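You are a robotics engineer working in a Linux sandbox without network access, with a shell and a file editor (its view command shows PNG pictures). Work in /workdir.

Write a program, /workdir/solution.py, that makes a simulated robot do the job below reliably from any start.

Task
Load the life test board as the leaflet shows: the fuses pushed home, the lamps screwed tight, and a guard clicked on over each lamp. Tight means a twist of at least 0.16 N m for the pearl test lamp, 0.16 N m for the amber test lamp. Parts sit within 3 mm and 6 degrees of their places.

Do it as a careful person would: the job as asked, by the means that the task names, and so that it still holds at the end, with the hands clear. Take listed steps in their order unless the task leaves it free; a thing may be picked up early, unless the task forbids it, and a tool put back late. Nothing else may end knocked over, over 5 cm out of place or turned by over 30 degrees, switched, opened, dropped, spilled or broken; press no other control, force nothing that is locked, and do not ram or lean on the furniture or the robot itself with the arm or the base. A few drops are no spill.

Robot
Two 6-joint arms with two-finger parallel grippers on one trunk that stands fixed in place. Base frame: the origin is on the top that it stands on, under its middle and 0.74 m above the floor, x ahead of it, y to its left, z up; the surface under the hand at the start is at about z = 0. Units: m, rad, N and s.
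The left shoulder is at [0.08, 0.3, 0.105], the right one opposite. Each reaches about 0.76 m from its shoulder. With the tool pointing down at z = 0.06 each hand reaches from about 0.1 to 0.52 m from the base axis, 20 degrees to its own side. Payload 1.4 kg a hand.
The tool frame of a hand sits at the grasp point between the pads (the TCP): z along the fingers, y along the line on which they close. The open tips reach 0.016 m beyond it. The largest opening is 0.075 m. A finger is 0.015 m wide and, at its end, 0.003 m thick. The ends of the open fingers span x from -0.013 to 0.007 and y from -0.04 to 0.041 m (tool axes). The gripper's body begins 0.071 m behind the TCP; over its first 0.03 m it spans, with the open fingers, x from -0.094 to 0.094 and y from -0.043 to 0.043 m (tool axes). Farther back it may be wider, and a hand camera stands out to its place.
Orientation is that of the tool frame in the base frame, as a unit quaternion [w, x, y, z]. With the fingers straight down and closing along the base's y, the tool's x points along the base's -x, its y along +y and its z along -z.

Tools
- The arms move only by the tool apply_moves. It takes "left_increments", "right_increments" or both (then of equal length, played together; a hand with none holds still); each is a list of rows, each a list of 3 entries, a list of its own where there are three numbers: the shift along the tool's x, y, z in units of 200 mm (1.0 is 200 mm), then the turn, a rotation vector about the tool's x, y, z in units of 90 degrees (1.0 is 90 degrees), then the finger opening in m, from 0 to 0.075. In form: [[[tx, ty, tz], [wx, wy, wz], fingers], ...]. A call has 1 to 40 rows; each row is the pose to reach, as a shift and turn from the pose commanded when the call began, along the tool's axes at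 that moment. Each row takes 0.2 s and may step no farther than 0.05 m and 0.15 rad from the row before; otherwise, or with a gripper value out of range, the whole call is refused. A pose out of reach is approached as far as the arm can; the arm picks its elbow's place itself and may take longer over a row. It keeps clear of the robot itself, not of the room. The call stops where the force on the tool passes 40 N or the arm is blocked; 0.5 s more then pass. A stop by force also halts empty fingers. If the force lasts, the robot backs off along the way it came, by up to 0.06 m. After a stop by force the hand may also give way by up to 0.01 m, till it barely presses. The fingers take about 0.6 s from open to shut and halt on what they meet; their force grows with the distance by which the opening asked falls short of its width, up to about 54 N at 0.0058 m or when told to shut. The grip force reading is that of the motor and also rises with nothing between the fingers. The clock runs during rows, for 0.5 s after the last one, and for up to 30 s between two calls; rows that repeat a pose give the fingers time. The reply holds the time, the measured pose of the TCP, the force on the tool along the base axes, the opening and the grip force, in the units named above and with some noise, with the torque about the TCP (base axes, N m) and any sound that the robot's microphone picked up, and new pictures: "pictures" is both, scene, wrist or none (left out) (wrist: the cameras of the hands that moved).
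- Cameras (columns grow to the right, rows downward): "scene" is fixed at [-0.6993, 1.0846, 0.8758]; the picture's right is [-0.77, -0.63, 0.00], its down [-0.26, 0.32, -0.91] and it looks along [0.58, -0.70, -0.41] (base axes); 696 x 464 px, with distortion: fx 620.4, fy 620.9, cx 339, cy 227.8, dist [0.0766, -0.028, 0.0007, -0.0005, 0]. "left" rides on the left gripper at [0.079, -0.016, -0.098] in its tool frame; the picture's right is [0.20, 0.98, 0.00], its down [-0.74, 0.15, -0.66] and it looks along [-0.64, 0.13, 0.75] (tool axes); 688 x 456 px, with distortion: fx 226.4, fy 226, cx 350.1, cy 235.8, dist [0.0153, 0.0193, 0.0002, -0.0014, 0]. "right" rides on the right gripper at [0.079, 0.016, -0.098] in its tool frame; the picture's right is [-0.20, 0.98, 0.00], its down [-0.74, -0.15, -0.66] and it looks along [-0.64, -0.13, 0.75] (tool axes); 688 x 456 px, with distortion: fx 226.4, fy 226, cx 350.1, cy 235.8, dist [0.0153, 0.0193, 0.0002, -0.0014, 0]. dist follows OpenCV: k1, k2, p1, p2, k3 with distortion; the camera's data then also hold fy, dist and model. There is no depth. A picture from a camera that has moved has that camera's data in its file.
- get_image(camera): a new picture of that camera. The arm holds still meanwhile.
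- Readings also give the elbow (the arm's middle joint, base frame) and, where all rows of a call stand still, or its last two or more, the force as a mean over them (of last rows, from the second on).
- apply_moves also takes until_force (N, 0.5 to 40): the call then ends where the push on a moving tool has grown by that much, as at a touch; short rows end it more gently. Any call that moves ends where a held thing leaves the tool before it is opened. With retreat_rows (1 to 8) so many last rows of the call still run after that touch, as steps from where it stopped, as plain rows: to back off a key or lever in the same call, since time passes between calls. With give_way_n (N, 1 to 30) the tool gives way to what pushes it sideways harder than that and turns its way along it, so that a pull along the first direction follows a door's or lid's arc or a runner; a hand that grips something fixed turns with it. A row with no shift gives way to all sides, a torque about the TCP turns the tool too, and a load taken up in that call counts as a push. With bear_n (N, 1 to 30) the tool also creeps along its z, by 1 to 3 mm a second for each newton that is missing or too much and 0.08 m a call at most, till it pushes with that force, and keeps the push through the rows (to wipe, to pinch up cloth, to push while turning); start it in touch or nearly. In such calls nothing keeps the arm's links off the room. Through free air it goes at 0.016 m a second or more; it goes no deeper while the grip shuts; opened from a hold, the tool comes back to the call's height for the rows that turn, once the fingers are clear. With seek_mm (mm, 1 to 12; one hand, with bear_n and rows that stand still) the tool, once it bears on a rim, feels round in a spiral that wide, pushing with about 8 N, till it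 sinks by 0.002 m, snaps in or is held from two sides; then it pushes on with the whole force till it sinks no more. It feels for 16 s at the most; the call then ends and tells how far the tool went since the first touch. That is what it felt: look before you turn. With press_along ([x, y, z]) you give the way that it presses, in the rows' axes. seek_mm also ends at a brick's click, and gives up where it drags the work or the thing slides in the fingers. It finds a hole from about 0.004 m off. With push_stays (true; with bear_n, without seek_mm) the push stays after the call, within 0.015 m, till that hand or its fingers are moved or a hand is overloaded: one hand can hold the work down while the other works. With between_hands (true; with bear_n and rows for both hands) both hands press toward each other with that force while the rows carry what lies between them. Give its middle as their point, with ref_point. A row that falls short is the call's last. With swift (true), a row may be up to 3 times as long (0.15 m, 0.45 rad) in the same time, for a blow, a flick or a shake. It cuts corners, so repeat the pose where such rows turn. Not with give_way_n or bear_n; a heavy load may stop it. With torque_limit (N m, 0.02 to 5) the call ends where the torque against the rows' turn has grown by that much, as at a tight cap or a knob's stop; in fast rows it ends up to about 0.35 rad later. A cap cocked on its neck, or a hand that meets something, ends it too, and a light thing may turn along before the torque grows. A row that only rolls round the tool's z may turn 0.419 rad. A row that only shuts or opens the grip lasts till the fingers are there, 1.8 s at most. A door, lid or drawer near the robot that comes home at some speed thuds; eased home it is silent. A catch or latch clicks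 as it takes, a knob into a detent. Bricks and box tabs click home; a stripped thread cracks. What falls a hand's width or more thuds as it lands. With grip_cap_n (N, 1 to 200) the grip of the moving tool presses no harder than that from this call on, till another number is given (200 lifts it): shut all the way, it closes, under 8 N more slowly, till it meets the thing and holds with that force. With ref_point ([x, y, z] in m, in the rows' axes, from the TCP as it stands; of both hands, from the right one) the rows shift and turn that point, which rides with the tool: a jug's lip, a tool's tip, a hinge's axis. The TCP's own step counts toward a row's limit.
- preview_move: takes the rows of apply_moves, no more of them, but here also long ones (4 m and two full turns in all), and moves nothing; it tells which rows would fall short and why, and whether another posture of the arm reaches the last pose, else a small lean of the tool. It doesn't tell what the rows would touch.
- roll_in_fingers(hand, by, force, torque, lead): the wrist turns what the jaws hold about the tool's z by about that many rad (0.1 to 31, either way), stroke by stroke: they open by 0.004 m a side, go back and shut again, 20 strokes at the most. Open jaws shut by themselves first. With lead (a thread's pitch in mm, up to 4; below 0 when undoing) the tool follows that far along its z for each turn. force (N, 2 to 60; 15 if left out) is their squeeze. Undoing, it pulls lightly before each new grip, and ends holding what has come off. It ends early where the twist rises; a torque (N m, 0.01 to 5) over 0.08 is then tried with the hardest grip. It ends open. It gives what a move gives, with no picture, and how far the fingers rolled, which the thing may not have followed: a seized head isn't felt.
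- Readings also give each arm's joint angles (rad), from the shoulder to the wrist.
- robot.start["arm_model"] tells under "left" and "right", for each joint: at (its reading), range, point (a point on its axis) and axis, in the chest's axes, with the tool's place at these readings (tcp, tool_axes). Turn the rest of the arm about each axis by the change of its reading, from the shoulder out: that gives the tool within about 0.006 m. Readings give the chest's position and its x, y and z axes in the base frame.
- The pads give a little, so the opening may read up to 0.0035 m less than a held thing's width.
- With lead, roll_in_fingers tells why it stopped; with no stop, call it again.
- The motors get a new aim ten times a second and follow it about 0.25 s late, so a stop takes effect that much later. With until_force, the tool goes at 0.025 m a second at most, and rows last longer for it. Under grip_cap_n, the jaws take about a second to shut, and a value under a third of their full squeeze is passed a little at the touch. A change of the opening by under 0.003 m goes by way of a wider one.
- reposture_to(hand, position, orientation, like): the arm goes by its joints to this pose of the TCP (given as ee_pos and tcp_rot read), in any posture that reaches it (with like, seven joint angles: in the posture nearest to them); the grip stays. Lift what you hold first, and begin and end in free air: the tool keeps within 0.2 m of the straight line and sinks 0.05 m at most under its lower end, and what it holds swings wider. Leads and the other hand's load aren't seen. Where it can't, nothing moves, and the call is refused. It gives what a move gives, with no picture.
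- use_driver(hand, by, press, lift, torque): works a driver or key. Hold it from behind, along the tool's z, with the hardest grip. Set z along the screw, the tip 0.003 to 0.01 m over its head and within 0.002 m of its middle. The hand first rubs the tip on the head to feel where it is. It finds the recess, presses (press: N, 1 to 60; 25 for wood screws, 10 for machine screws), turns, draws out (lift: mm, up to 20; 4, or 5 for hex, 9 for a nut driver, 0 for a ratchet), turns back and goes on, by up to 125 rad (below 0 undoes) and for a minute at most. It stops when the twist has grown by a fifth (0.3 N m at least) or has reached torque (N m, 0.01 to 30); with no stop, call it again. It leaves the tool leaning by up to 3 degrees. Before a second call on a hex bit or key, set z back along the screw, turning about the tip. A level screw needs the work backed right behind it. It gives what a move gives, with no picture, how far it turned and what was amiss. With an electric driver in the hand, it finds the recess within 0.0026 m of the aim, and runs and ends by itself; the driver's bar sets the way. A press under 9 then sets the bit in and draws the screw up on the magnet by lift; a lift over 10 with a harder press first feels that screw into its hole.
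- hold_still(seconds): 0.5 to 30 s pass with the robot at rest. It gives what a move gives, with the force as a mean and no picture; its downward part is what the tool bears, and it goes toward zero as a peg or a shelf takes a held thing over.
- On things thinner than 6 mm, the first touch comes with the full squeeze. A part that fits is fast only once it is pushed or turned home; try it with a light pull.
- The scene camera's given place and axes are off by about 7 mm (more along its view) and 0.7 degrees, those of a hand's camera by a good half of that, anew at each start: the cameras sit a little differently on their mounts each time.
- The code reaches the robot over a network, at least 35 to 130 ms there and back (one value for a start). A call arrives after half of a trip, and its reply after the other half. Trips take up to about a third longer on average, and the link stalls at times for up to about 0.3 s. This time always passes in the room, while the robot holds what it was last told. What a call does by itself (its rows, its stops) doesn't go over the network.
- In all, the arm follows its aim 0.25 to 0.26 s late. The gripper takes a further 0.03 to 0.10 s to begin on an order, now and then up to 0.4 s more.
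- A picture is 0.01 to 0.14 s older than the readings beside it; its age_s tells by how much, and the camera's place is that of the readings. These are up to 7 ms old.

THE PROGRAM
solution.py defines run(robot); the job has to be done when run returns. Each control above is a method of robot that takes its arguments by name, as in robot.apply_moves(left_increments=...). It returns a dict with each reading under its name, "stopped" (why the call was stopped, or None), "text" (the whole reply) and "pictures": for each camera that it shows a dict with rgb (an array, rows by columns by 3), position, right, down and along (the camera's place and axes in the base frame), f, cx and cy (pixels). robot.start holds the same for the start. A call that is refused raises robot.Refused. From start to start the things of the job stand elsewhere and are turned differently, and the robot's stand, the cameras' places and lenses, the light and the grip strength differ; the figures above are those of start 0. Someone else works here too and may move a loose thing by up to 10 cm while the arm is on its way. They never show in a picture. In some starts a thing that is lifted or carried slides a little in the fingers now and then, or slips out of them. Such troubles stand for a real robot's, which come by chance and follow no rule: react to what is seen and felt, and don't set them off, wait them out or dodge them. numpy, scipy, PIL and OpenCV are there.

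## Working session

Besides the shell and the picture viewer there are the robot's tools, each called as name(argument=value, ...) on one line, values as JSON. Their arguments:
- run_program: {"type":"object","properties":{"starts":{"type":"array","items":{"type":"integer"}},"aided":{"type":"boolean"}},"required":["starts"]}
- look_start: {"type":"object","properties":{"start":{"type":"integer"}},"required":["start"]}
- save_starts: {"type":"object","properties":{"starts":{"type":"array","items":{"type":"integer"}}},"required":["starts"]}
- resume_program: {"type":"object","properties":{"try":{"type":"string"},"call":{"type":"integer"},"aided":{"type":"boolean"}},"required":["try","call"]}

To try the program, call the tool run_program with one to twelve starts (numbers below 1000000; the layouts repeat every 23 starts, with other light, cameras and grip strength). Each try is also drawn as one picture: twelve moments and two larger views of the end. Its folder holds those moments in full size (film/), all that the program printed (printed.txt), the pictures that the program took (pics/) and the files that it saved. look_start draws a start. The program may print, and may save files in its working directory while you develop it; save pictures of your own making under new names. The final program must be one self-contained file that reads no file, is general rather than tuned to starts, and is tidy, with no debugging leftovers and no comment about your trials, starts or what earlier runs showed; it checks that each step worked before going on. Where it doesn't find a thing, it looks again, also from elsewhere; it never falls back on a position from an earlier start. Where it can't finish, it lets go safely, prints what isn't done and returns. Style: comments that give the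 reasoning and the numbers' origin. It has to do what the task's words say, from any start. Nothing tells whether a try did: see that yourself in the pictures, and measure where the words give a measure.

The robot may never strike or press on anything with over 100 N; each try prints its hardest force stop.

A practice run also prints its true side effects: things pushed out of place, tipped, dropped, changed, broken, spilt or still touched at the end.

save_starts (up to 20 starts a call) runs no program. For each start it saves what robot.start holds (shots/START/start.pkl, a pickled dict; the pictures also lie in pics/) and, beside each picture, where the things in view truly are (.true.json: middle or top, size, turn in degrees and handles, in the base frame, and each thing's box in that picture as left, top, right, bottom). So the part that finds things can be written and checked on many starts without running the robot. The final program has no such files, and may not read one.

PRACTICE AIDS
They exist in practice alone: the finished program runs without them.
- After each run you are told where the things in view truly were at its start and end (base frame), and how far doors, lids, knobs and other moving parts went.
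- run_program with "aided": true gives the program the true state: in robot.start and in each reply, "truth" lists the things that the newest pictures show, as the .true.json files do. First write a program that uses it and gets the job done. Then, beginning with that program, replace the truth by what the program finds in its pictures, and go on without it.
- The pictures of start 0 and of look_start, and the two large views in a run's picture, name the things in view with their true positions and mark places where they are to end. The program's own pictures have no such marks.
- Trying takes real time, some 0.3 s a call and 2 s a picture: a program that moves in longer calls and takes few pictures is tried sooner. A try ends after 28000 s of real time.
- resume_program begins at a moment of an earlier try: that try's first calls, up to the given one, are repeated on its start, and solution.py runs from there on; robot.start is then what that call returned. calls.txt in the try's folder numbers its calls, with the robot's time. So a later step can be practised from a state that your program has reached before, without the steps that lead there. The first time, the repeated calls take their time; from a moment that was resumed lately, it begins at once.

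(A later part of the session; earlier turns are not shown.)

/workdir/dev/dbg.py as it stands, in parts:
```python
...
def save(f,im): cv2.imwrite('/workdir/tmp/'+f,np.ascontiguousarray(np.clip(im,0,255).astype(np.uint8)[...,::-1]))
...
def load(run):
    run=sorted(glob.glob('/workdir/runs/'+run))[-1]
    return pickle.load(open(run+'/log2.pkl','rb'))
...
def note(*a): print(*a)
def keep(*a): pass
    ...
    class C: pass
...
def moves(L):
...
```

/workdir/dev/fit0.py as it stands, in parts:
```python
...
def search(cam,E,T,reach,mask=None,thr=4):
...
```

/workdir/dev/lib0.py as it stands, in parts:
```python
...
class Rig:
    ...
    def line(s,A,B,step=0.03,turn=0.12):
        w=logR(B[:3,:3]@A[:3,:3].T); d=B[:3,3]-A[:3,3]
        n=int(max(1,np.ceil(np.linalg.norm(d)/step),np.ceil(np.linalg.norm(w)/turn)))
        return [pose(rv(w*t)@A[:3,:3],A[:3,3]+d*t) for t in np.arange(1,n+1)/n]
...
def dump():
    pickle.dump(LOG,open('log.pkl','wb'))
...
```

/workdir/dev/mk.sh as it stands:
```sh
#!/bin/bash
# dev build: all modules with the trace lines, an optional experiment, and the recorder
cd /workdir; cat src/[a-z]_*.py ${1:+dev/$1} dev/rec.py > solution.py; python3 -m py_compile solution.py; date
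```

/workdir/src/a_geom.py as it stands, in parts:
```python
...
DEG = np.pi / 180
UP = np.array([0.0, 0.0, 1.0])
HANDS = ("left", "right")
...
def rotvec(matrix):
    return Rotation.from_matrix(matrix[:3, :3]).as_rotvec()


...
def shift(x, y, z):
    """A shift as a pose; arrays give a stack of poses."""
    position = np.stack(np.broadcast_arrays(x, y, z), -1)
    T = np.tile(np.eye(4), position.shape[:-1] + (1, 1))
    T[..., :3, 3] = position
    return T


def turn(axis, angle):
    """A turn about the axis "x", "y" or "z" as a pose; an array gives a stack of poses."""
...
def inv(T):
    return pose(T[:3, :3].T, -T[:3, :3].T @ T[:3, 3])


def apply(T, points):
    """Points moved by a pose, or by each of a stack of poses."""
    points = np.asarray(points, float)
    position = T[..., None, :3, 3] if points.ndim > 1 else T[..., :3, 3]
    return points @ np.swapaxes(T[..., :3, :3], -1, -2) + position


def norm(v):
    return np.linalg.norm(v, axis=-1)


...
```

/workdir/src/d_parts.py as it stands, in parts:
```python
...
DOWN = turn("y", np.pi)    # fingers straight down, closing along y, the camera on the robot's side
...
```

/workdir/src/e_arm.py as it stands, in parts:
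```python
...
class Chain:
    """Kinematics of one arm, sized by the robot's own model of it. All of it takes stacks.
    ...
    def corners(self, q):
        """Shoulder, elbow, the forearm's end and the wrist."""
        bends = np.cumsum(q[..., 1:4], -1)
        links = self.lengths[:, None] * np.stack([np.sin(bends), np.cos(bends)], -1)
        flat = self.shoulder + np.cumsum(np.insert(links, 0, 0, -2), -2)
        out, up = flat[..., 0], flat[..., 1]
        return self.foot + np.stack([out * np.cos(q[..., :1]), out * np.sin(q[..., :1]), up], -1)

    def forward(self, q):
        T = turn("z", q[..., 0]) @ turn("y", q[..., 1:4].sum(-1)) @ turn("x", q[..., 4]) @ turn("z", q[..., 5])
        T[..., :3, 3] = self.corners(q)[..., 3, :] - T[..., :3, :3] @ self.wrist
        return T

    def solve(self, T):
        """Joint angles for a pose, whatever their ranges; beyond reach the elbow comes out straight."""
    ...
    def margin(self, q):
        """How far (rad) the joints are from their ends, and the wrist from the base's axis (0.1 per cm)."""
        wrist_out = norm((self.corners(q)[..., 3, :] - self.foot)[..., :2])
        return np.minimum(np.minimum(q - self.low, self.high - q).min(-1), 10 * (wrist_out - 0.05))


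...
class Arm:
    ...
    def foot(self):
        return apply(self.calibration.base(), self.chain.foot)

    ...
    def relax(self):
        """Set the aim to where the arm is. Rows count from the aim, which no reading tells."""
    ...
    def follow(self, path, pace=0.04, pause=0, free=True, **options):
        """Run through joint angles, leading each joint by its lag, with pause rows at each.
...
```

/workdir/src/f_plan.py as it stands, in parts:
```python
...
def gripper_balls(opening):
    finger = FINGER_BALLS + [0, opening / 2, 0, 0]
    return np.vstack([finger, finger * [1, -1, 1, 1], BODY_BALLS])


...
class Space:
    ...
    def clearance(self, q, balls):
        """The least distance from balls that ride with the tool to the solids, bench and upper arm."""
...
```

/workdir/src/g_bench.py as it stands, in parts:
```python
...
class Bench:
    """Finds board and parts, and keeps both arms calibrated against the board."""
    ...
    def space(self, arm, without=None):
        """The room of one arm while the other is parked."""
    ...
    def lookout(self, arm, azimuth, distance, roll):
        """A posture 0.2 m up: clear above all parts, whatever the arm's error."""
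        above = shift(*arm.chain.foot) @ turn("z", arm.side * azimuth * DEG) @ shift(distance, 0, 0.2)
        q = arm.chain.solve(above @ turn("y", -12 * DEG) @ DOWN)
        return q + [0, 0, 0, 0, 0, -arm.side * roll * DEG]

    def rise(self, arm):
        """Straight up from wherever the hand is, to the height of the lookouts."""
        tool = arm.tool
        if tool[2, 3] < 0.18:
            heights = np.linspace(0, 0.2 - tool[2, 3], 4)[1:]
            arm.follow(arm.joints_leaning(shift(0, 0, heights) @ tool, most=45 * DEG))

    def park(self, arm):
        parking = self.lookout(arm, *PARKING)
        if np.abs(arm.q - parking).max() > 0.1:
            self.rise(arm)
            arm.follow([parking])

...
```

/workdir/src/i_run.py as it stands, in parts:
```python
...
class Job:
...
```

View /workdir/runs/014_start9/film.png

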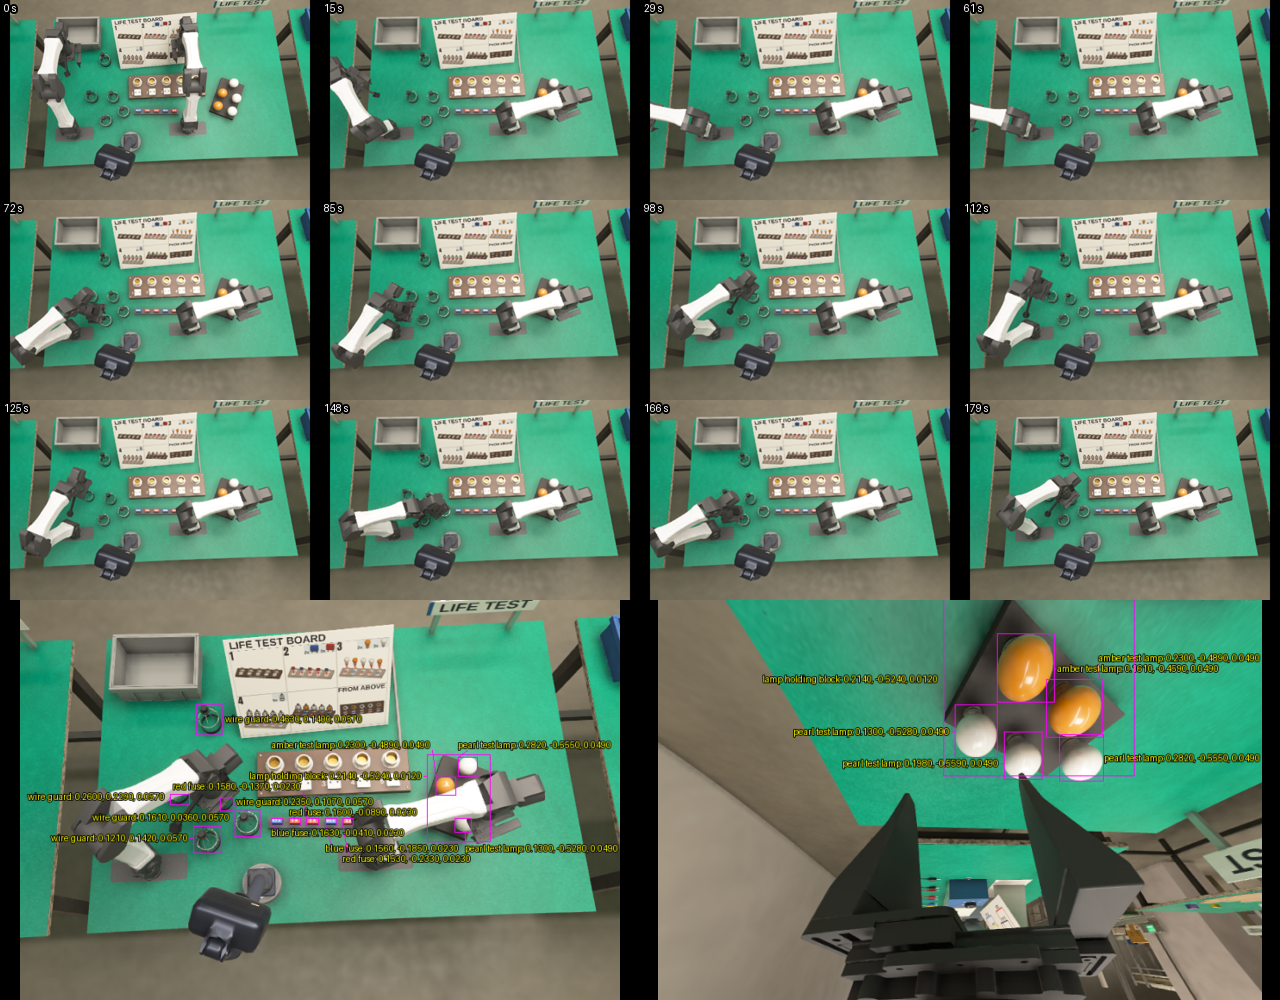

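```bash
cd /workdir; cat > tmp/own.py <<'E'
exec(open('/workdir/dev/dbg.py').read())
np.set_printoptions(precision=1)
L,N=load('014_start9'); ch=Chain(L[0][2],'left')
def own(q,o=.022):
    b=gripper_balls(o); P=apply(ch.forward(q),b[:,:3]); c=ch.corners(q); u=c[1]-c[0]; t=np.clip((P-c[0])@u/(u@u),0,1); d=norm(P-c[0]-t[:,None]*u)-b[:,3]
    f=np.hypot(norm((P-ch.foot)[:,:2]),np.maximum(P[:,2]-.105,0))-b[:,3]
    return d.min()*1e3,b[d.argmin()]*1e3,t[d.argmin()],f.min()*1e3,b[f.argmin()]*1e3
for q in ([-0.41,-0.65,2.11,1.2,0.19,0.3],[-0.31,-0.66,2.08,1.38,0.16,0.43],[-0.83,-0.73,2.14,1.32,0.41,0.64],[-0.78,-0.77,2.2,1.29,0.65,0.91],[-1.,-0.73,2.09,1.4,0.26,0.49],[-0.96,-0.67,2.07,1.52,0.31,0.56]): print(own(np.array(q)))
for run in ('013_start0','013_start1','013_start4','014_start2','014_start8'):
    L,N=load(run); v=[]
    for m in moves(L): ch=m['chain']; v.append(own(m['q1'])[0])
    print(run,np.sort(v)[:6])
print(L[38][2]['text'][:100]); L,N=load('014_start9'); print(L[38][2]['text'])
E
OMP_NUM_THREADS=1 python3 tmp/own.py; grep -n "preview" dev/*.py | head -5
```

```text
(np.float64(44.55029108203874), array([  85.,    0., -108.,   32.]), np.float64(0.07098776248773146), np.float64(59.832698328960795), array([  85.,    0., -108.,   32.]))
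(np.float64(46.490036880407246), array([  85.,    0., -108.,   32.]), np.float64(0.16948831482511617), np.float64(65.5105023852878), array([  85.,    0., -108.,   32.]))
(np.float64(48.29643563494934), array([  85.,    0., -108.,   32.]), np.float64(0.03898919226202691), np.float64(60.734716776677715), array([  85.,    0., -108.,   32.]))
(np.float64(54.376681364100854), array([  85.,    0., -108.,   32.]), np.float64(0.0), np.float64(70.88665655410534), array([  85.,    0., -108.,   32.]))
(np.float64(44.09860354942978), array([  85.,    0., -108.,   32.]), np.float64(0.1537674918125215), np.float64(60.72949331457662), array([  85.,    0., -108.,   32.]))
(np.float64(42.86220066884154), array([  85.,    0., -108.,   32.]), np.float64(0.20886137213795047), np.float64(65.33546967389107), array([  85.,    0., -108.,   32.]))
013_start0 [57.8 57.8 57.9 57.9 64.  64.2]
013_start1 [50.1 50.3 50.5 55.5 56.6 57.2]
013_start4 [72.9 73.6 84.5 84.7 84.8 84.9]
014_start2 [73.1 73.2 84.7 85.  86.1 92.3]
014_start8 [52.  52.9 53.2 53.4 54.4 54.4]
time_s: 82.9
left_ee_pos: [0.1266, 0.0632, 0.118]
left_tcp_rot: [0.186, 0.59, 0.773, -0.139]
left_ft
time_s: 80.4
left_ee_pos: [0.1191, 0.1422, 0.1117]
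left_tcp_rot: [0.211, 0.74, 0.569, -0.292]
left_ft_force: [0.8, 0.9, 8.8]
left_torque: [-0.06, 0.03, 0.02]
left_grip_width: 0.0223
left_gripper_force: 12.3
left_joint angles: [0.78, -0.763, 0.0, 2.429, 1.068, 0.937, -0.915]
left_elbow: [-0.055, 0.4141, 0.2961]
left hand out of reach, approached as far as the arm can: row 5 (row 5: the arm would meet the robot's body; short by 0.004 m and 0.017 rad)
right_ee_pos: [0.1119, -0.4925, 0.1986]
right_tcp_rot: [0.079, 0.605, 0.79, -0.061]
right_ft_force: [0.5, -1.0, 0.9]
right_torque: [-0.01, -0.01, -0.02]
right_grip_width: 0.075
right_gripper_force: 0.0
right_joint angles: [-1.307, -0.244, 0.0, 1.726, 1.459, 1.571, 0.0]
right_elbow: [0.0491, -0.257, 0.3611]
left joints allow a turn about the tool's z of: [1.047, 0.0]
chest position: [-0.0, 0.0001, 0.1049]
chest axes: [[1.0, 0.0, 0.0], [0.0, 1.0, 0.0], [0.0, 0.0, 1.0]]
dev/e1.py:5:    r=g.call('preview_move',right_increments=[[[0,0,-1],[0,0,0],0.075]]); print(r)
dev/e1.py:6:    r=g.call('preview_move',right_increments=[[[0,0,0],[0,0,0],0.075]]); print(r)
```

```bash
cd /workdir; cat > dev/x5.py <<'E'

def run(robot):
    job=Job(robot); bench=job.bench
    for arm in bench.arms: arm.fingers=.044; arm.relax()
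    rng=np.random.default_rng(int(abs(bench.arms[0].q[1])*1e7))
    for arm in bench.arms:
        bench.park(bench.arms[arm is bench.arms[0]]); bench.rise(arm); arm.follow([bench.lookout(arm,0,.3,0)]); ch=arm.chain; k=0
        while k<130:
            pole=k%3==2
            if pole: end=np.array([0.0,rng.uniform(-.1,.18)*arm.side,rng.uniform(.03,.22)]); d=np.array([1.,0,0]); ln=.22; az=np.arctan2(end[1]-ch.foot[1],.1)
            else:
                az=rng.uniform(-50,80)*DEG*arm.side; d=np.array([np.cos(az),np.sin(az),0]); end=ch.foot+.08*d+rng.uniform(.02,.24)*UP; ln=.2
            R=turn('z',az+rng.uniform(-1.2,1.2))@turn('y',-rng.choice([0,10,20,30,40,50])*DEG)@turn('z',rng.uniform(-1.5,1.5)*rng.integers(2))@DOWN
            T=np.array([shift(*end+s*d)@R for s in np.linspace(ln,0,34)]); q=ch.solve(T); ok=ch.margin(q)>0.02
            if not ok[:10].all(): continue
            q=q[:np.r_[ok,False].argmin()]; q=np.vstack([np.linspace(arm.aim,q[0],7)[1:-1],q]); k+=1
            rows=[[(t[:3,3]/.2).tolist(),(rotvec(t)/(np.pi/2)).tolist(),.044] for t in inv(ch.forward(arm.aim))@ch.forward(q)]
            try: r=robot._r.preview_move(**{arm.hand+'_increments':rows}); keep('pv',(arm.hand,pole,q,r['text']))
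            except robot.Refused as e: note(e)
E
dev/mk.sh x5.py
```

```text
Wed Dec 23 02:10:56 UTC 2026
```

run_program(starts=[9,5], aided=true)

```text
start 9: the program ran to its end; ended at 33 s after 268 calls; force stops 0; side effects: none; picture: runs/015_start9/film.png
truly, at the start (base frame, m): red fuse middle [0.16, -0.089, 0.023], turned -93.0 degrees; blue fuse middle [0.156, -0.185, 0.023], turned -93.0 degrees; red fuse middle [0.158, -0.137, 0.023], turned -93.0 degrees; red fuse middle [0.153, -0.233, 0.023], turned -93.0 degrees; blue fuse middle [0.163, -0.041, 0.023], turned -93.0 degrees; pearl test lamp middle [0.198, -0.559, 0.049], turned -114.0 degrees; amber test lamp middle [0.161, -0.459, 0.049], turned -114.0 degrees; pearl test lamp middle [0.282, -0.555, 0.049], turned -114.0 degrees; pearl test lamp middle [0.13, -0.528, 0.049], turned -114.0 degrees; amber test lamp middle [0.23, -0.489, 0.049], turned -114.0 degrees; wire guard middle [0.117, 0.13, 0.057], turned -55.0 degrees; wire guard middle [0.161, 0.036, 0.057], turned -93.0 degrees; wire guard middle [0.252, 0.208, 0.057], turned -84.0 degrees; wire guard middle [0.245, 0.093, 0.057], turned -78.0 degrees; wire guard middle [0.463, 0.139, 0.057], turned -83.0 degrees; leaflet middle [0.523, -0.15, 0.133], turned -87.0 degrees
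truly, at the end (base frame, m): red fuse middle [0.16, -0.089, 0.023], turned -93.0 degrees; blue fuse middle [0.156, -0.185, 0.023], turned -93.0 degrees; red fuse middle [0.158, -0.137, 0.023], turned -93.0 degrees; red fuse middle [0.153, -0.233, 0.023], turned -93.0 degrees; blue fuse middle [0.163, -0.041, 0.023], turned -93.0 degrees; pearl test lamp middle [0.198, -0.559, 0.049], turned -114.0 degrees; amber test lamp middle [0.161, -0.459, 0.049], turned -114.0 degrees; pearl test lamp middle [0.282, -0.555, 0.049], turned -114.0 degrees; pearl test lamp middle [0.13, -0.528, 0.049], turned -114.0 degrees; amber test lamp middle [0.23, -0.489, 0.049], turned -114.0 degrees; wire guard middle [0.117, 0.13, 0.057], turned -55.0 degrees; wire guard middle [0.161, 0.036, 0.057], turned -93.0 degrees; wire guard middle [0.252, 0.208, 0.057], turned -84.0 degrees; wire guard middle [0.245, 0.093, 0.057], turned -78.0 degrees; wire guard middle [0.463, 0.139, 0.057], turned -83.0 degrees; leaflet middle [0.523, -0.15, 0.133], turned -87.0 degrees

start 5: the program ran to its end; ended at 33 s after 268 calls; force stops 0; side effects: none; picture: runs/015_start5/film.png
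truly, at the start (base frame, m): red fuse middle [0.193, 0.015, 0.023], turned -89.0 degrees; blue fuse middle [0.195, -0.081, 0.023], turned -89.0 degrees; red fuse middle [0.194, -0.033, 0.023], turned -89.0 degrees; red fuse middle [0.196, -0.129, 0.023], turned -89.0 degrees; blue fuse middle [0.192, 0.063, 0.023], turned -89.0 degrees; pearl test lamp middle [0.356, -0.386, 0.049], turned -96.0 degrees; amber test lamp middle [0.289, -0.303, 0.049], turned -96.0 degrees; pearl test lamp middle [0.435, -0.355, 0.049], turned -96.0 degrees; pearl test lamp middle [0.282, -0.378, 0.049], turned -96.0 degrees; amber test lamp middle [0.364, -0.31, 0.049], turned -96.0 degrees; wire guard middle [0.135, 0.14, 0.057], turned -109.0 degrees; wire guard middle [0.39, 0.405, 0.057], turned -91.0 degrees; wire guard middle [0.202, 0.241, 0.057], turned -66.0 degrees; wire guard middle [0.372, 0.295, 0.057], turned -83.0 degrees; lamp holding block middle [0.36, -0.348, 0.012], turned -96.0 degrees; leaflet middle [0.579, 0.099, 0.133], turned -98.0 degrees
truly, at the end (base frame, m): red fuse middle [0.193, 0.015, 0.023], turned -89.0 degrees; blue fuse middle [0.195, -0.081, 0.023], turned -89.0 degrees; red fuse middle [0.194, -0.033, 0.023], turned -89.0 degrees; red fuse middle [0.196, -0.129, 0.023], turned -89.0 degrees; blue fuse middle [0.192, 0.063, 0.023], turned -89.0 degrees; pearl test lamp middle [0.356, -0.386, 0.049], turned -96.0 degrees; amber test lamp middle [0.289, -0.303, 0.049], turned -96.0 degrees; pearl test lamp middle [0.435, -0.355, 0.049], turned -96.0 degrees; pearl test lamp middle [0.282, -0.378, 0.049], turned -96.0 degrees; amber test lamp middle [0.364, -0.31, 0.049], turned -96.0 degrees; wire guard middle [0.135, 0.14, 0.057],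 turned -109.0 degrees; wire guard middle [0.39, 0.405, 0.057], turned -91.0 degrees; wire guard middle [0.202, 0.241, 0.057], turned -66.0 degrees; wire guard middle [0.372, 0.295, 0.057], turned -83.0 degrees; lamp holding block middle [0.36, -0.348, 0.012], turned -96.0 degrees; fuse holding strip middle [0.194, -0.033, 0.009], turned -89.0 degrees
```

```bash
cd /workdir; cat > tmp/own.py <<'E'
exec(open('/workdir/dev/dbg.py').read())
import re,collections
np.set_printoptions(precision=0)
D=[]
for run in ('015_start9','015_start5'):
    L,N=load(run); C={h:Chain(L[0][2],h) for h in HANDS}
    for _,_,(h,pole,q,t) in N:
        m=re.search(r'row (\d+): ([^;]*)',t); D.append((C[h],h,pole,q,int(m.group(1))-1 if m else None,m.group(2) if m else None,t))
print(collections.Counter((d[2],d[5]) for d in D)); print([d[6] for d in D if d[4]][0][-600:])
def own(ch,q,o=.044):
    b=gripper_balls(o); P=apply(ch.forward(q),b[:,:3]); c=ch.corners(q); u=c[1]-c[0]; t=np.clip((P-c[0])@u/(u@u),0,1); d=norm(P-c[0]-t[:,None]*u)-b[:,3]
    f=np.hypot(norm((P-ch.foot)[:,:2]),np.maximum(P[:,2]-.105,0))-b[:,3]; p=norm(P[:,:2])-b[:,3]
    return d.min()*1e3,d.argmin(),100*t[d.argmin()],f.min()*1e3,f.argmin(),P[f.argmin(),2]*1e3,p.min()*1e3,p.argmin(),P[p.argmin(),2]*1e3
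B=np.array([own(d[0],d[3][d[4]]) for d in D if d[4] and d[4]>5 and 'body' in d[5]])
F=np.array([own(d[0],q) for d in D for q in d[3][5:d[4]][::2]])
im=np.full((500,1400,3),255,np.uint8)
for x0,(i,j) in ((0,(0,3)),(700,(6,8))):
    for v in range(0,160,20): cv2.line(im,(x0+4*v,0),(x0+4*v,500),(200,200,200)); cv2.line(im,(x0,4*v),(x0+640,4*v),(200,200,200))
    for S,c in ((F,(0,180,0)),(B,(255,0,0))):
        for s in S:
            if s[i]<160: cv2.circle(im,(x0+int(4*s[i]),int((4 if j==3 else 1)*s[j])),2 if c[0] else 1,(0,0,255) if c[0] and s[1 if j==3 else 7]==len(gripper_balls(0))-2 else c,-1)
save('m.png',im); pickle.dump([d[1:6] for d in D],open('tmp/own.pkl','wb'))
E
OMP_NUM_THREADS=1 python3 tmp/own.py
```

```text
Counter({(False, None): 194, (False, "the arm would meet the robot's body"): 154, (True, "the arm would meet the robot's body"): 98, (True, None): 74})
left hand would fall short: row 32, 33, 34, 35, 36, 37, 38, 39 (row 32: the arm would meet the robot's body; short by 0.004 m and 0.0 rad; no clear posture reaches the last pose from here)
```

View /workdir/tmp/m.png

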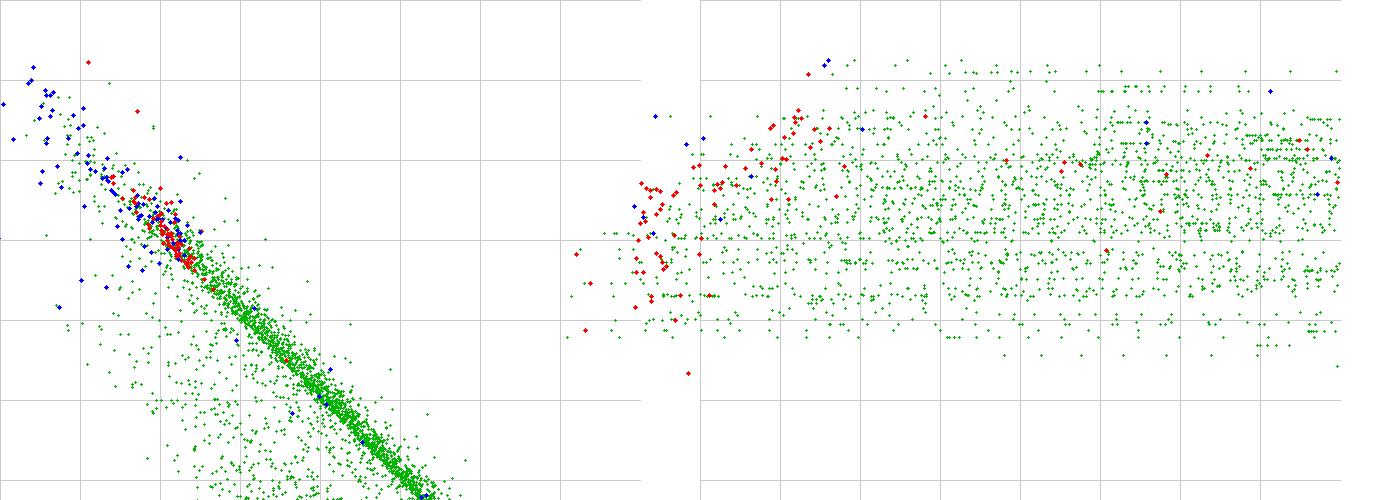

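```bash
cd /workdir; cat > tmp/own2.py <<'E'
exec(open('/workdir/dev/dbg.py').read())
np.set_printoptions(precision=0)
L,N=load('015_start9'); C={h:Chain(L[0][2],h) for h in HANDS}; D=pickle.load(open('tmp/own.pkl','rb'))
im=np.full((620,1500,3),255,np.uint8)
for v in range(0,1500,100): cv2.line(im,(v,0),(v,620),(200,200,200)); cv2.line(im,(0,v),(1500,v),(200,200,200))
for bad in (0,1):
  for h,pole,q,k,why in D:
    ch=C[h]; Q=q[5:k][::2] if not bad else q[k:k+1] if k and k>5 else []
    for qq in Q:
        c=apply(ch.forward(qq),[.085,0,-.108]); l=apply(turn('z',-qq[0]),c-ch.foot)*2000; col=(255,0,0) if bad else (0,180,0)
        if not pole:
            cv2.circle(im,(int(norm(l[:2])),int(620-l[2])),1+bad,col,-1); cv2.circle(im,(int(500+l[0]),int(300-l[1])),1+bad,col,-1)
        else: cv2.circle(im,(int(1150+c[0]*2000),int(500-2000*c[1]*(1 if h=='left' else -1))),1+bad,col if not bad else (255,0,0) if c[2]<.17 else (0,0,255),-1)
save('m.png',im)
E
OMP_NUM_THREADS=1 python3 tmp/own2.py
```

```text
(no output)
```

View /workdir/tmp/m.png

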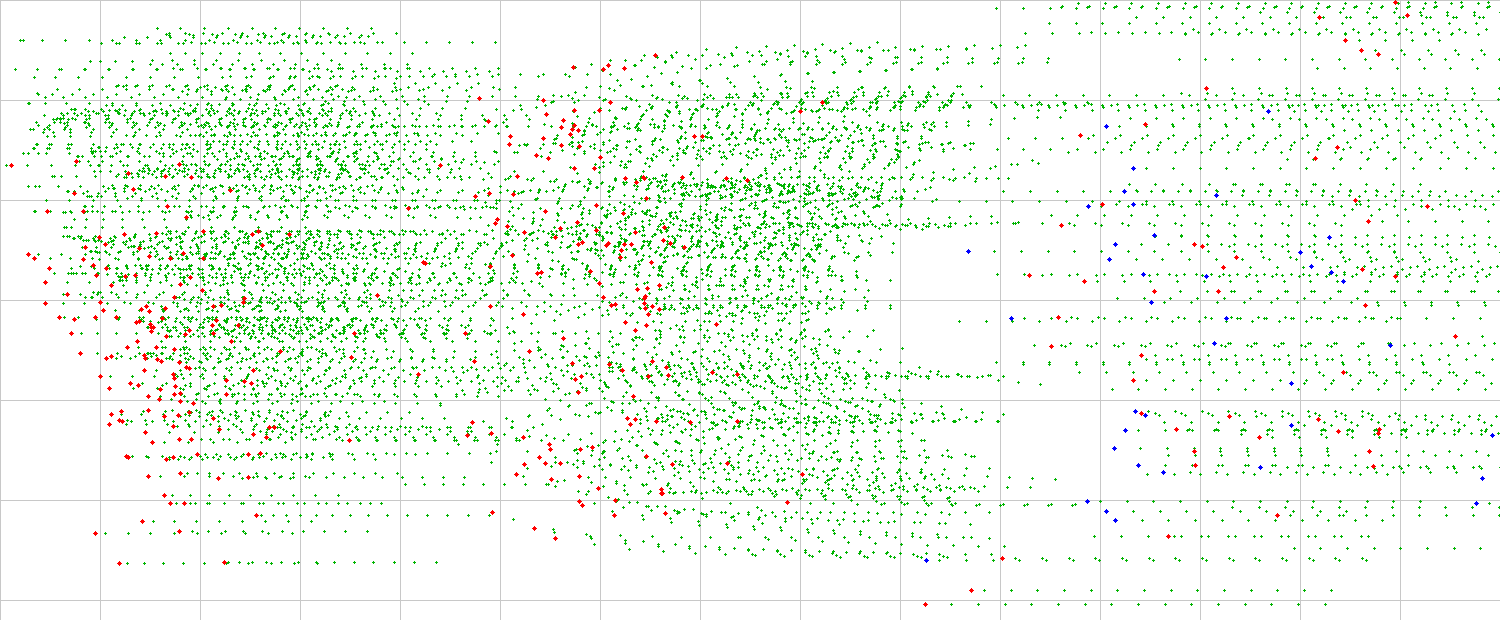

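```bash
cd /workdir; cat > tmp/own2.py <<'E'
exec(open('/workdir/dev/dbg.py').read())
np.set_printoptions(precision=0)
L,N=load('015_start9'); C={h:Chain(L[0][2],h) for h in HANDS}; D=pickle.load(open('tmp/own.pkl','rb'))
def pack(S): return np.array([C[h].forward(q) for h,q in S]),np.array([C[h].corners(q) for h,q in S]),np.array([C[h].foot for h,q in S])
def seg(P,a,b): u=b-a; t=np.clip(((P-a)*u).sum(-1)/(u*u).sum(-1),0,1); return norm(P-a-t[...,None]*u)
F=pack([(h,qq) for h,pole,q,k,w in D for qq in q[5:k][::-1][:12:2]]); BS=[(h,q[k]) for h,pole,q,k,w in D if k and k>5]; B=pack(BS)
pts=np.array([[x,y,z] for x in range(-90,101,15) for y in (-30,0,30) for z in range(-200,11,15)])/1000
def dist(S,name):
    T,c,f=S; P=apply(T,pts); c=c[:,:,None]; f=f[:,None]
    if name=='upper': return seg(P,c[:,0],c[:,1])
    if name=='fore': return seg(P,c[:,1],c[:,2])
    if name[0]=='foot': return seg(P,f,f+name[1]*UP)
    return seg(P,np.array([name[1],0,0]),np.array([name[1],0,name[2]]))
names=['upper','fore',('foot',.05),('foot',.1)]+[('pole',x,z) for x in (0,-.03,-.06,-.1) for z in (.1,.2,.6)]
DF={n:dist(F,n) for n in names}; DB={n:dist(B,n) for n in names}; left=np.ones(len(BS),bool)
for it in range(6):
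    best=max(((int((DB[n][left,i]<np.percentile(DF[n][:,i],.7)+.002).sum()),names.index(n),i) for n in names for i in range(len(pts))))
    n,i=names[best[1]],best[2]; r=np.percentile(DF[n][:,i],.7)+.002; print(best[0],'of',left.sum(),n,pts[i]*1e3,round(r*1e3),np.percentile(DB[n][left,i]*1e3,[5,15,25,35,45,55,65,75])); left&=DB[n][:,i]>r+.004
E
OMP_NUM_THREADS=1 python3 tmp/own2.py
```

```text
246 of 251 fore [ -45.    0. -170.] 71 [70. 70. 70. 70. 70. 70. 70. 70.]Traceback (most recent call last):
  File "/workdir/tmp/own2.py", line 18, in <module>
    n,i=names[best[1]],best[2]; r=np.percentile(DF[n][:,i],.7)+.002; print(best[0],'of',left.sum(),n,pts[i]*1e3,round(r*1e3),np.percentile(DB[n][left,i]*1e3,[5,15,25,35,45,55,65,75])); left&=DB[n][:,i]>r+.004
                                                                                                                             ~~~~~~~~~~~~~^^^^^^^^^^^^^^^^^^^^^^^^^^^^^^^^^^^^^^^^^^^^
    return _quantile_unchecked(
        a, q, axis, out, overwrite_input, method, keepdims, weights)
    return _ureduce(a,
                    func=_quantile_ureduce_func,
    ...<5 lines>...
                    overwrite_input=overwrite_input,
                    method=method)
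    r = func(a, **kwargs)
    result = _quantile(arr,
                       quantiles=q,
    ...<2 lines>...
                       out=out,
                       weights=wgt)
    slices_having_nans = np.isnan(arr[-1, ...])
                                  ~~~^^^^^^^^^
IndexError: index -1 is out of bounds for axis 0 with size 0
```

```bash
cd /workdir; sed -i "s/names=\['upper','fore',/names=['upper',/" tmp/own2.py; OMP_NUM_THREADS=1 python3 tmp/own2.py 2>&1 | head -8
```

```text
54 of 251 upper [-30.   0. -50.] 103 [ 94. 101. 105. 119. 144. 166. 185. 270.]
32 of 177 ('pole', 0, 0.1) [-15.   0. -50.] 84 [ 74.  82.  99. 121. 155. 256. 319. 375.]
27 of 140 upper [  90.    0. -125.] 49 [ 41.  46.  55.  66.  73.  80. 113. 167.]
18 of 106 ('pole', -0.06, 0.6) [ -75.    0. -140.] 85 [ 72.  84. 116. 160. 197. 265. 351. 395.]
11 of 88 ('pole', -0.03, 0.2) [  75.    0. -125.] 57 [ 51.  68. 140. 258. 293. 326. 354. 374.]
11 of 76 ('foot', 0.05) [  60.    0. -110.] 102 [ 85. 114. 123. 130. 136. 144. 152. 174.]
```

```bash
cd /workdir; cat > tmp/own3.py <<'E'
exec(open('/workdir/dev/dbg.py').read())
np.set_printoptions(precision=2)
L,N=load('015_start9'); D=pickle.load(open('tmp/own.pkl','rb'))
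class R: start=L[0][2]
b=Bench(R); A=dict(zip(HANDS,b.arms)); S={h:b.space(A[h]) for h in HANDS}
def seg(P,a,b): u=b-a; t=np.clip(((P-a)*u).sum(-1)/(u*u).sum(-1),0,1); return norm(P-a-t[...,None]*u)
def feat(h,q):
    ch=A[h].chain; T=ch.forward(q); c=ch.corners(q); return T,c
left=[(h,q[k]) for h,pole,q,k,w in D if k and k>5 and S[h].clearance(q[k],gripper_balls(.044))>0.002]
free=[(h,qq) for h,pole,q,k,w in D for qq in q[5:k][::-1][:12:2] if S[h].clearance(qq,gripper_balls(.044))>0.002]
print(len(left),len(free))
pts=np.array([[x,0,z] for x in range(-90,101,10) for z in range(-200,11,10)])/1000
def d(S,kind):
    out=[]
    for h,q in S:
        T,c=feat(h,q); P=apply(T,pts); f=A[h].chain.foot
        out.append(seg(P,c[0],c[1]) if kind=='upper' else seg(P,f,f+kind[1]*UP) if kind[0]=='foot' else seg(P,np.array([kind[1],0,0]),np.array([kind[1],0,kind[2]])))
    return np.array(out)
nearpole=np.array([norm(A[h].chain.forward(q)[:2,3])<norm((A[h].chain.forward(q)[:3,3]-A[h].chain.foot)[:2])-.04 for h,q in left])
for sel,kinds in ((~nearpole,['upper',('foot',.06),('foot',.1),('foot',.13)]),(nearpole,[('pole',x,z) for x in (0,-.03,-.06) for z in (.1,.2,.6)])):
    for kind in kinds:
        B=d([l for l,s in zip(left,sel) if s],kind); F=d(free,kind); r=np.percentile(B,95,axis=0); lost=(F<r).sum(0); i=lost.argmin(); print(kind,sel.sum(),pts[i]*1e3,'r',round(r[i]*1e3),'max',round(B[:,i].max()*1e3),'min',round(B[:,i].min()*1e3),'lost',lost[i])
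E
OMP_NUM_THREADS=1 python3 tmp/own3.py 2>&1 | head -18
```

```text
92 2432
upper 88 [  20.    0. -100.] r 121 max 143 min 68 lost 411
('foot', 0.06) 88 [ 20.   0. -70.] r 156 max 181 min 93 lost 433
('foot', 0.1) 88 [  20.    0. -100.] r 143 max 163 min 87 lost 434
('foot', 0.13) 88 [  10.    0. -120.] r 139 max 162 min 76 lost 454
('pole', 0, 0.1) 4 [-90.   0. -30.] r 138 max 139 min 83 lost 177
('pole', 0, 0.2) 4 [-90.   0. -60.] r 128 max 129 min 92 lost 209
('pole', 0, 0.6) 4 [-90.   0. -60.] r 128 max 129 min 92 lost 232
('pole', -0.03, 0.1) 4 [-90.   0. -40.] r 167 max 167 min 101 lost 213
('pole', -0.03, 0.2) 4 [-90.   0. -60.] r 154 max 154 min 110 lost 235
('pole', -0.03, 0.6) 4 [-90.   0. -60.] r 154 max 154 min 110 lost 251
('pole', -0.06, 0.1) 4 [-90.   0. -40.] r 192 max 192 min 104 lost 223
('pole', -0.06, 0.2) 4 [-90.   0. -60.] r 180 max 180 min 113 lost 246
('pole', -0.06, 0.6) 4 [-90.   0. -60.] r 180 max 180 min 113 lost 257
```

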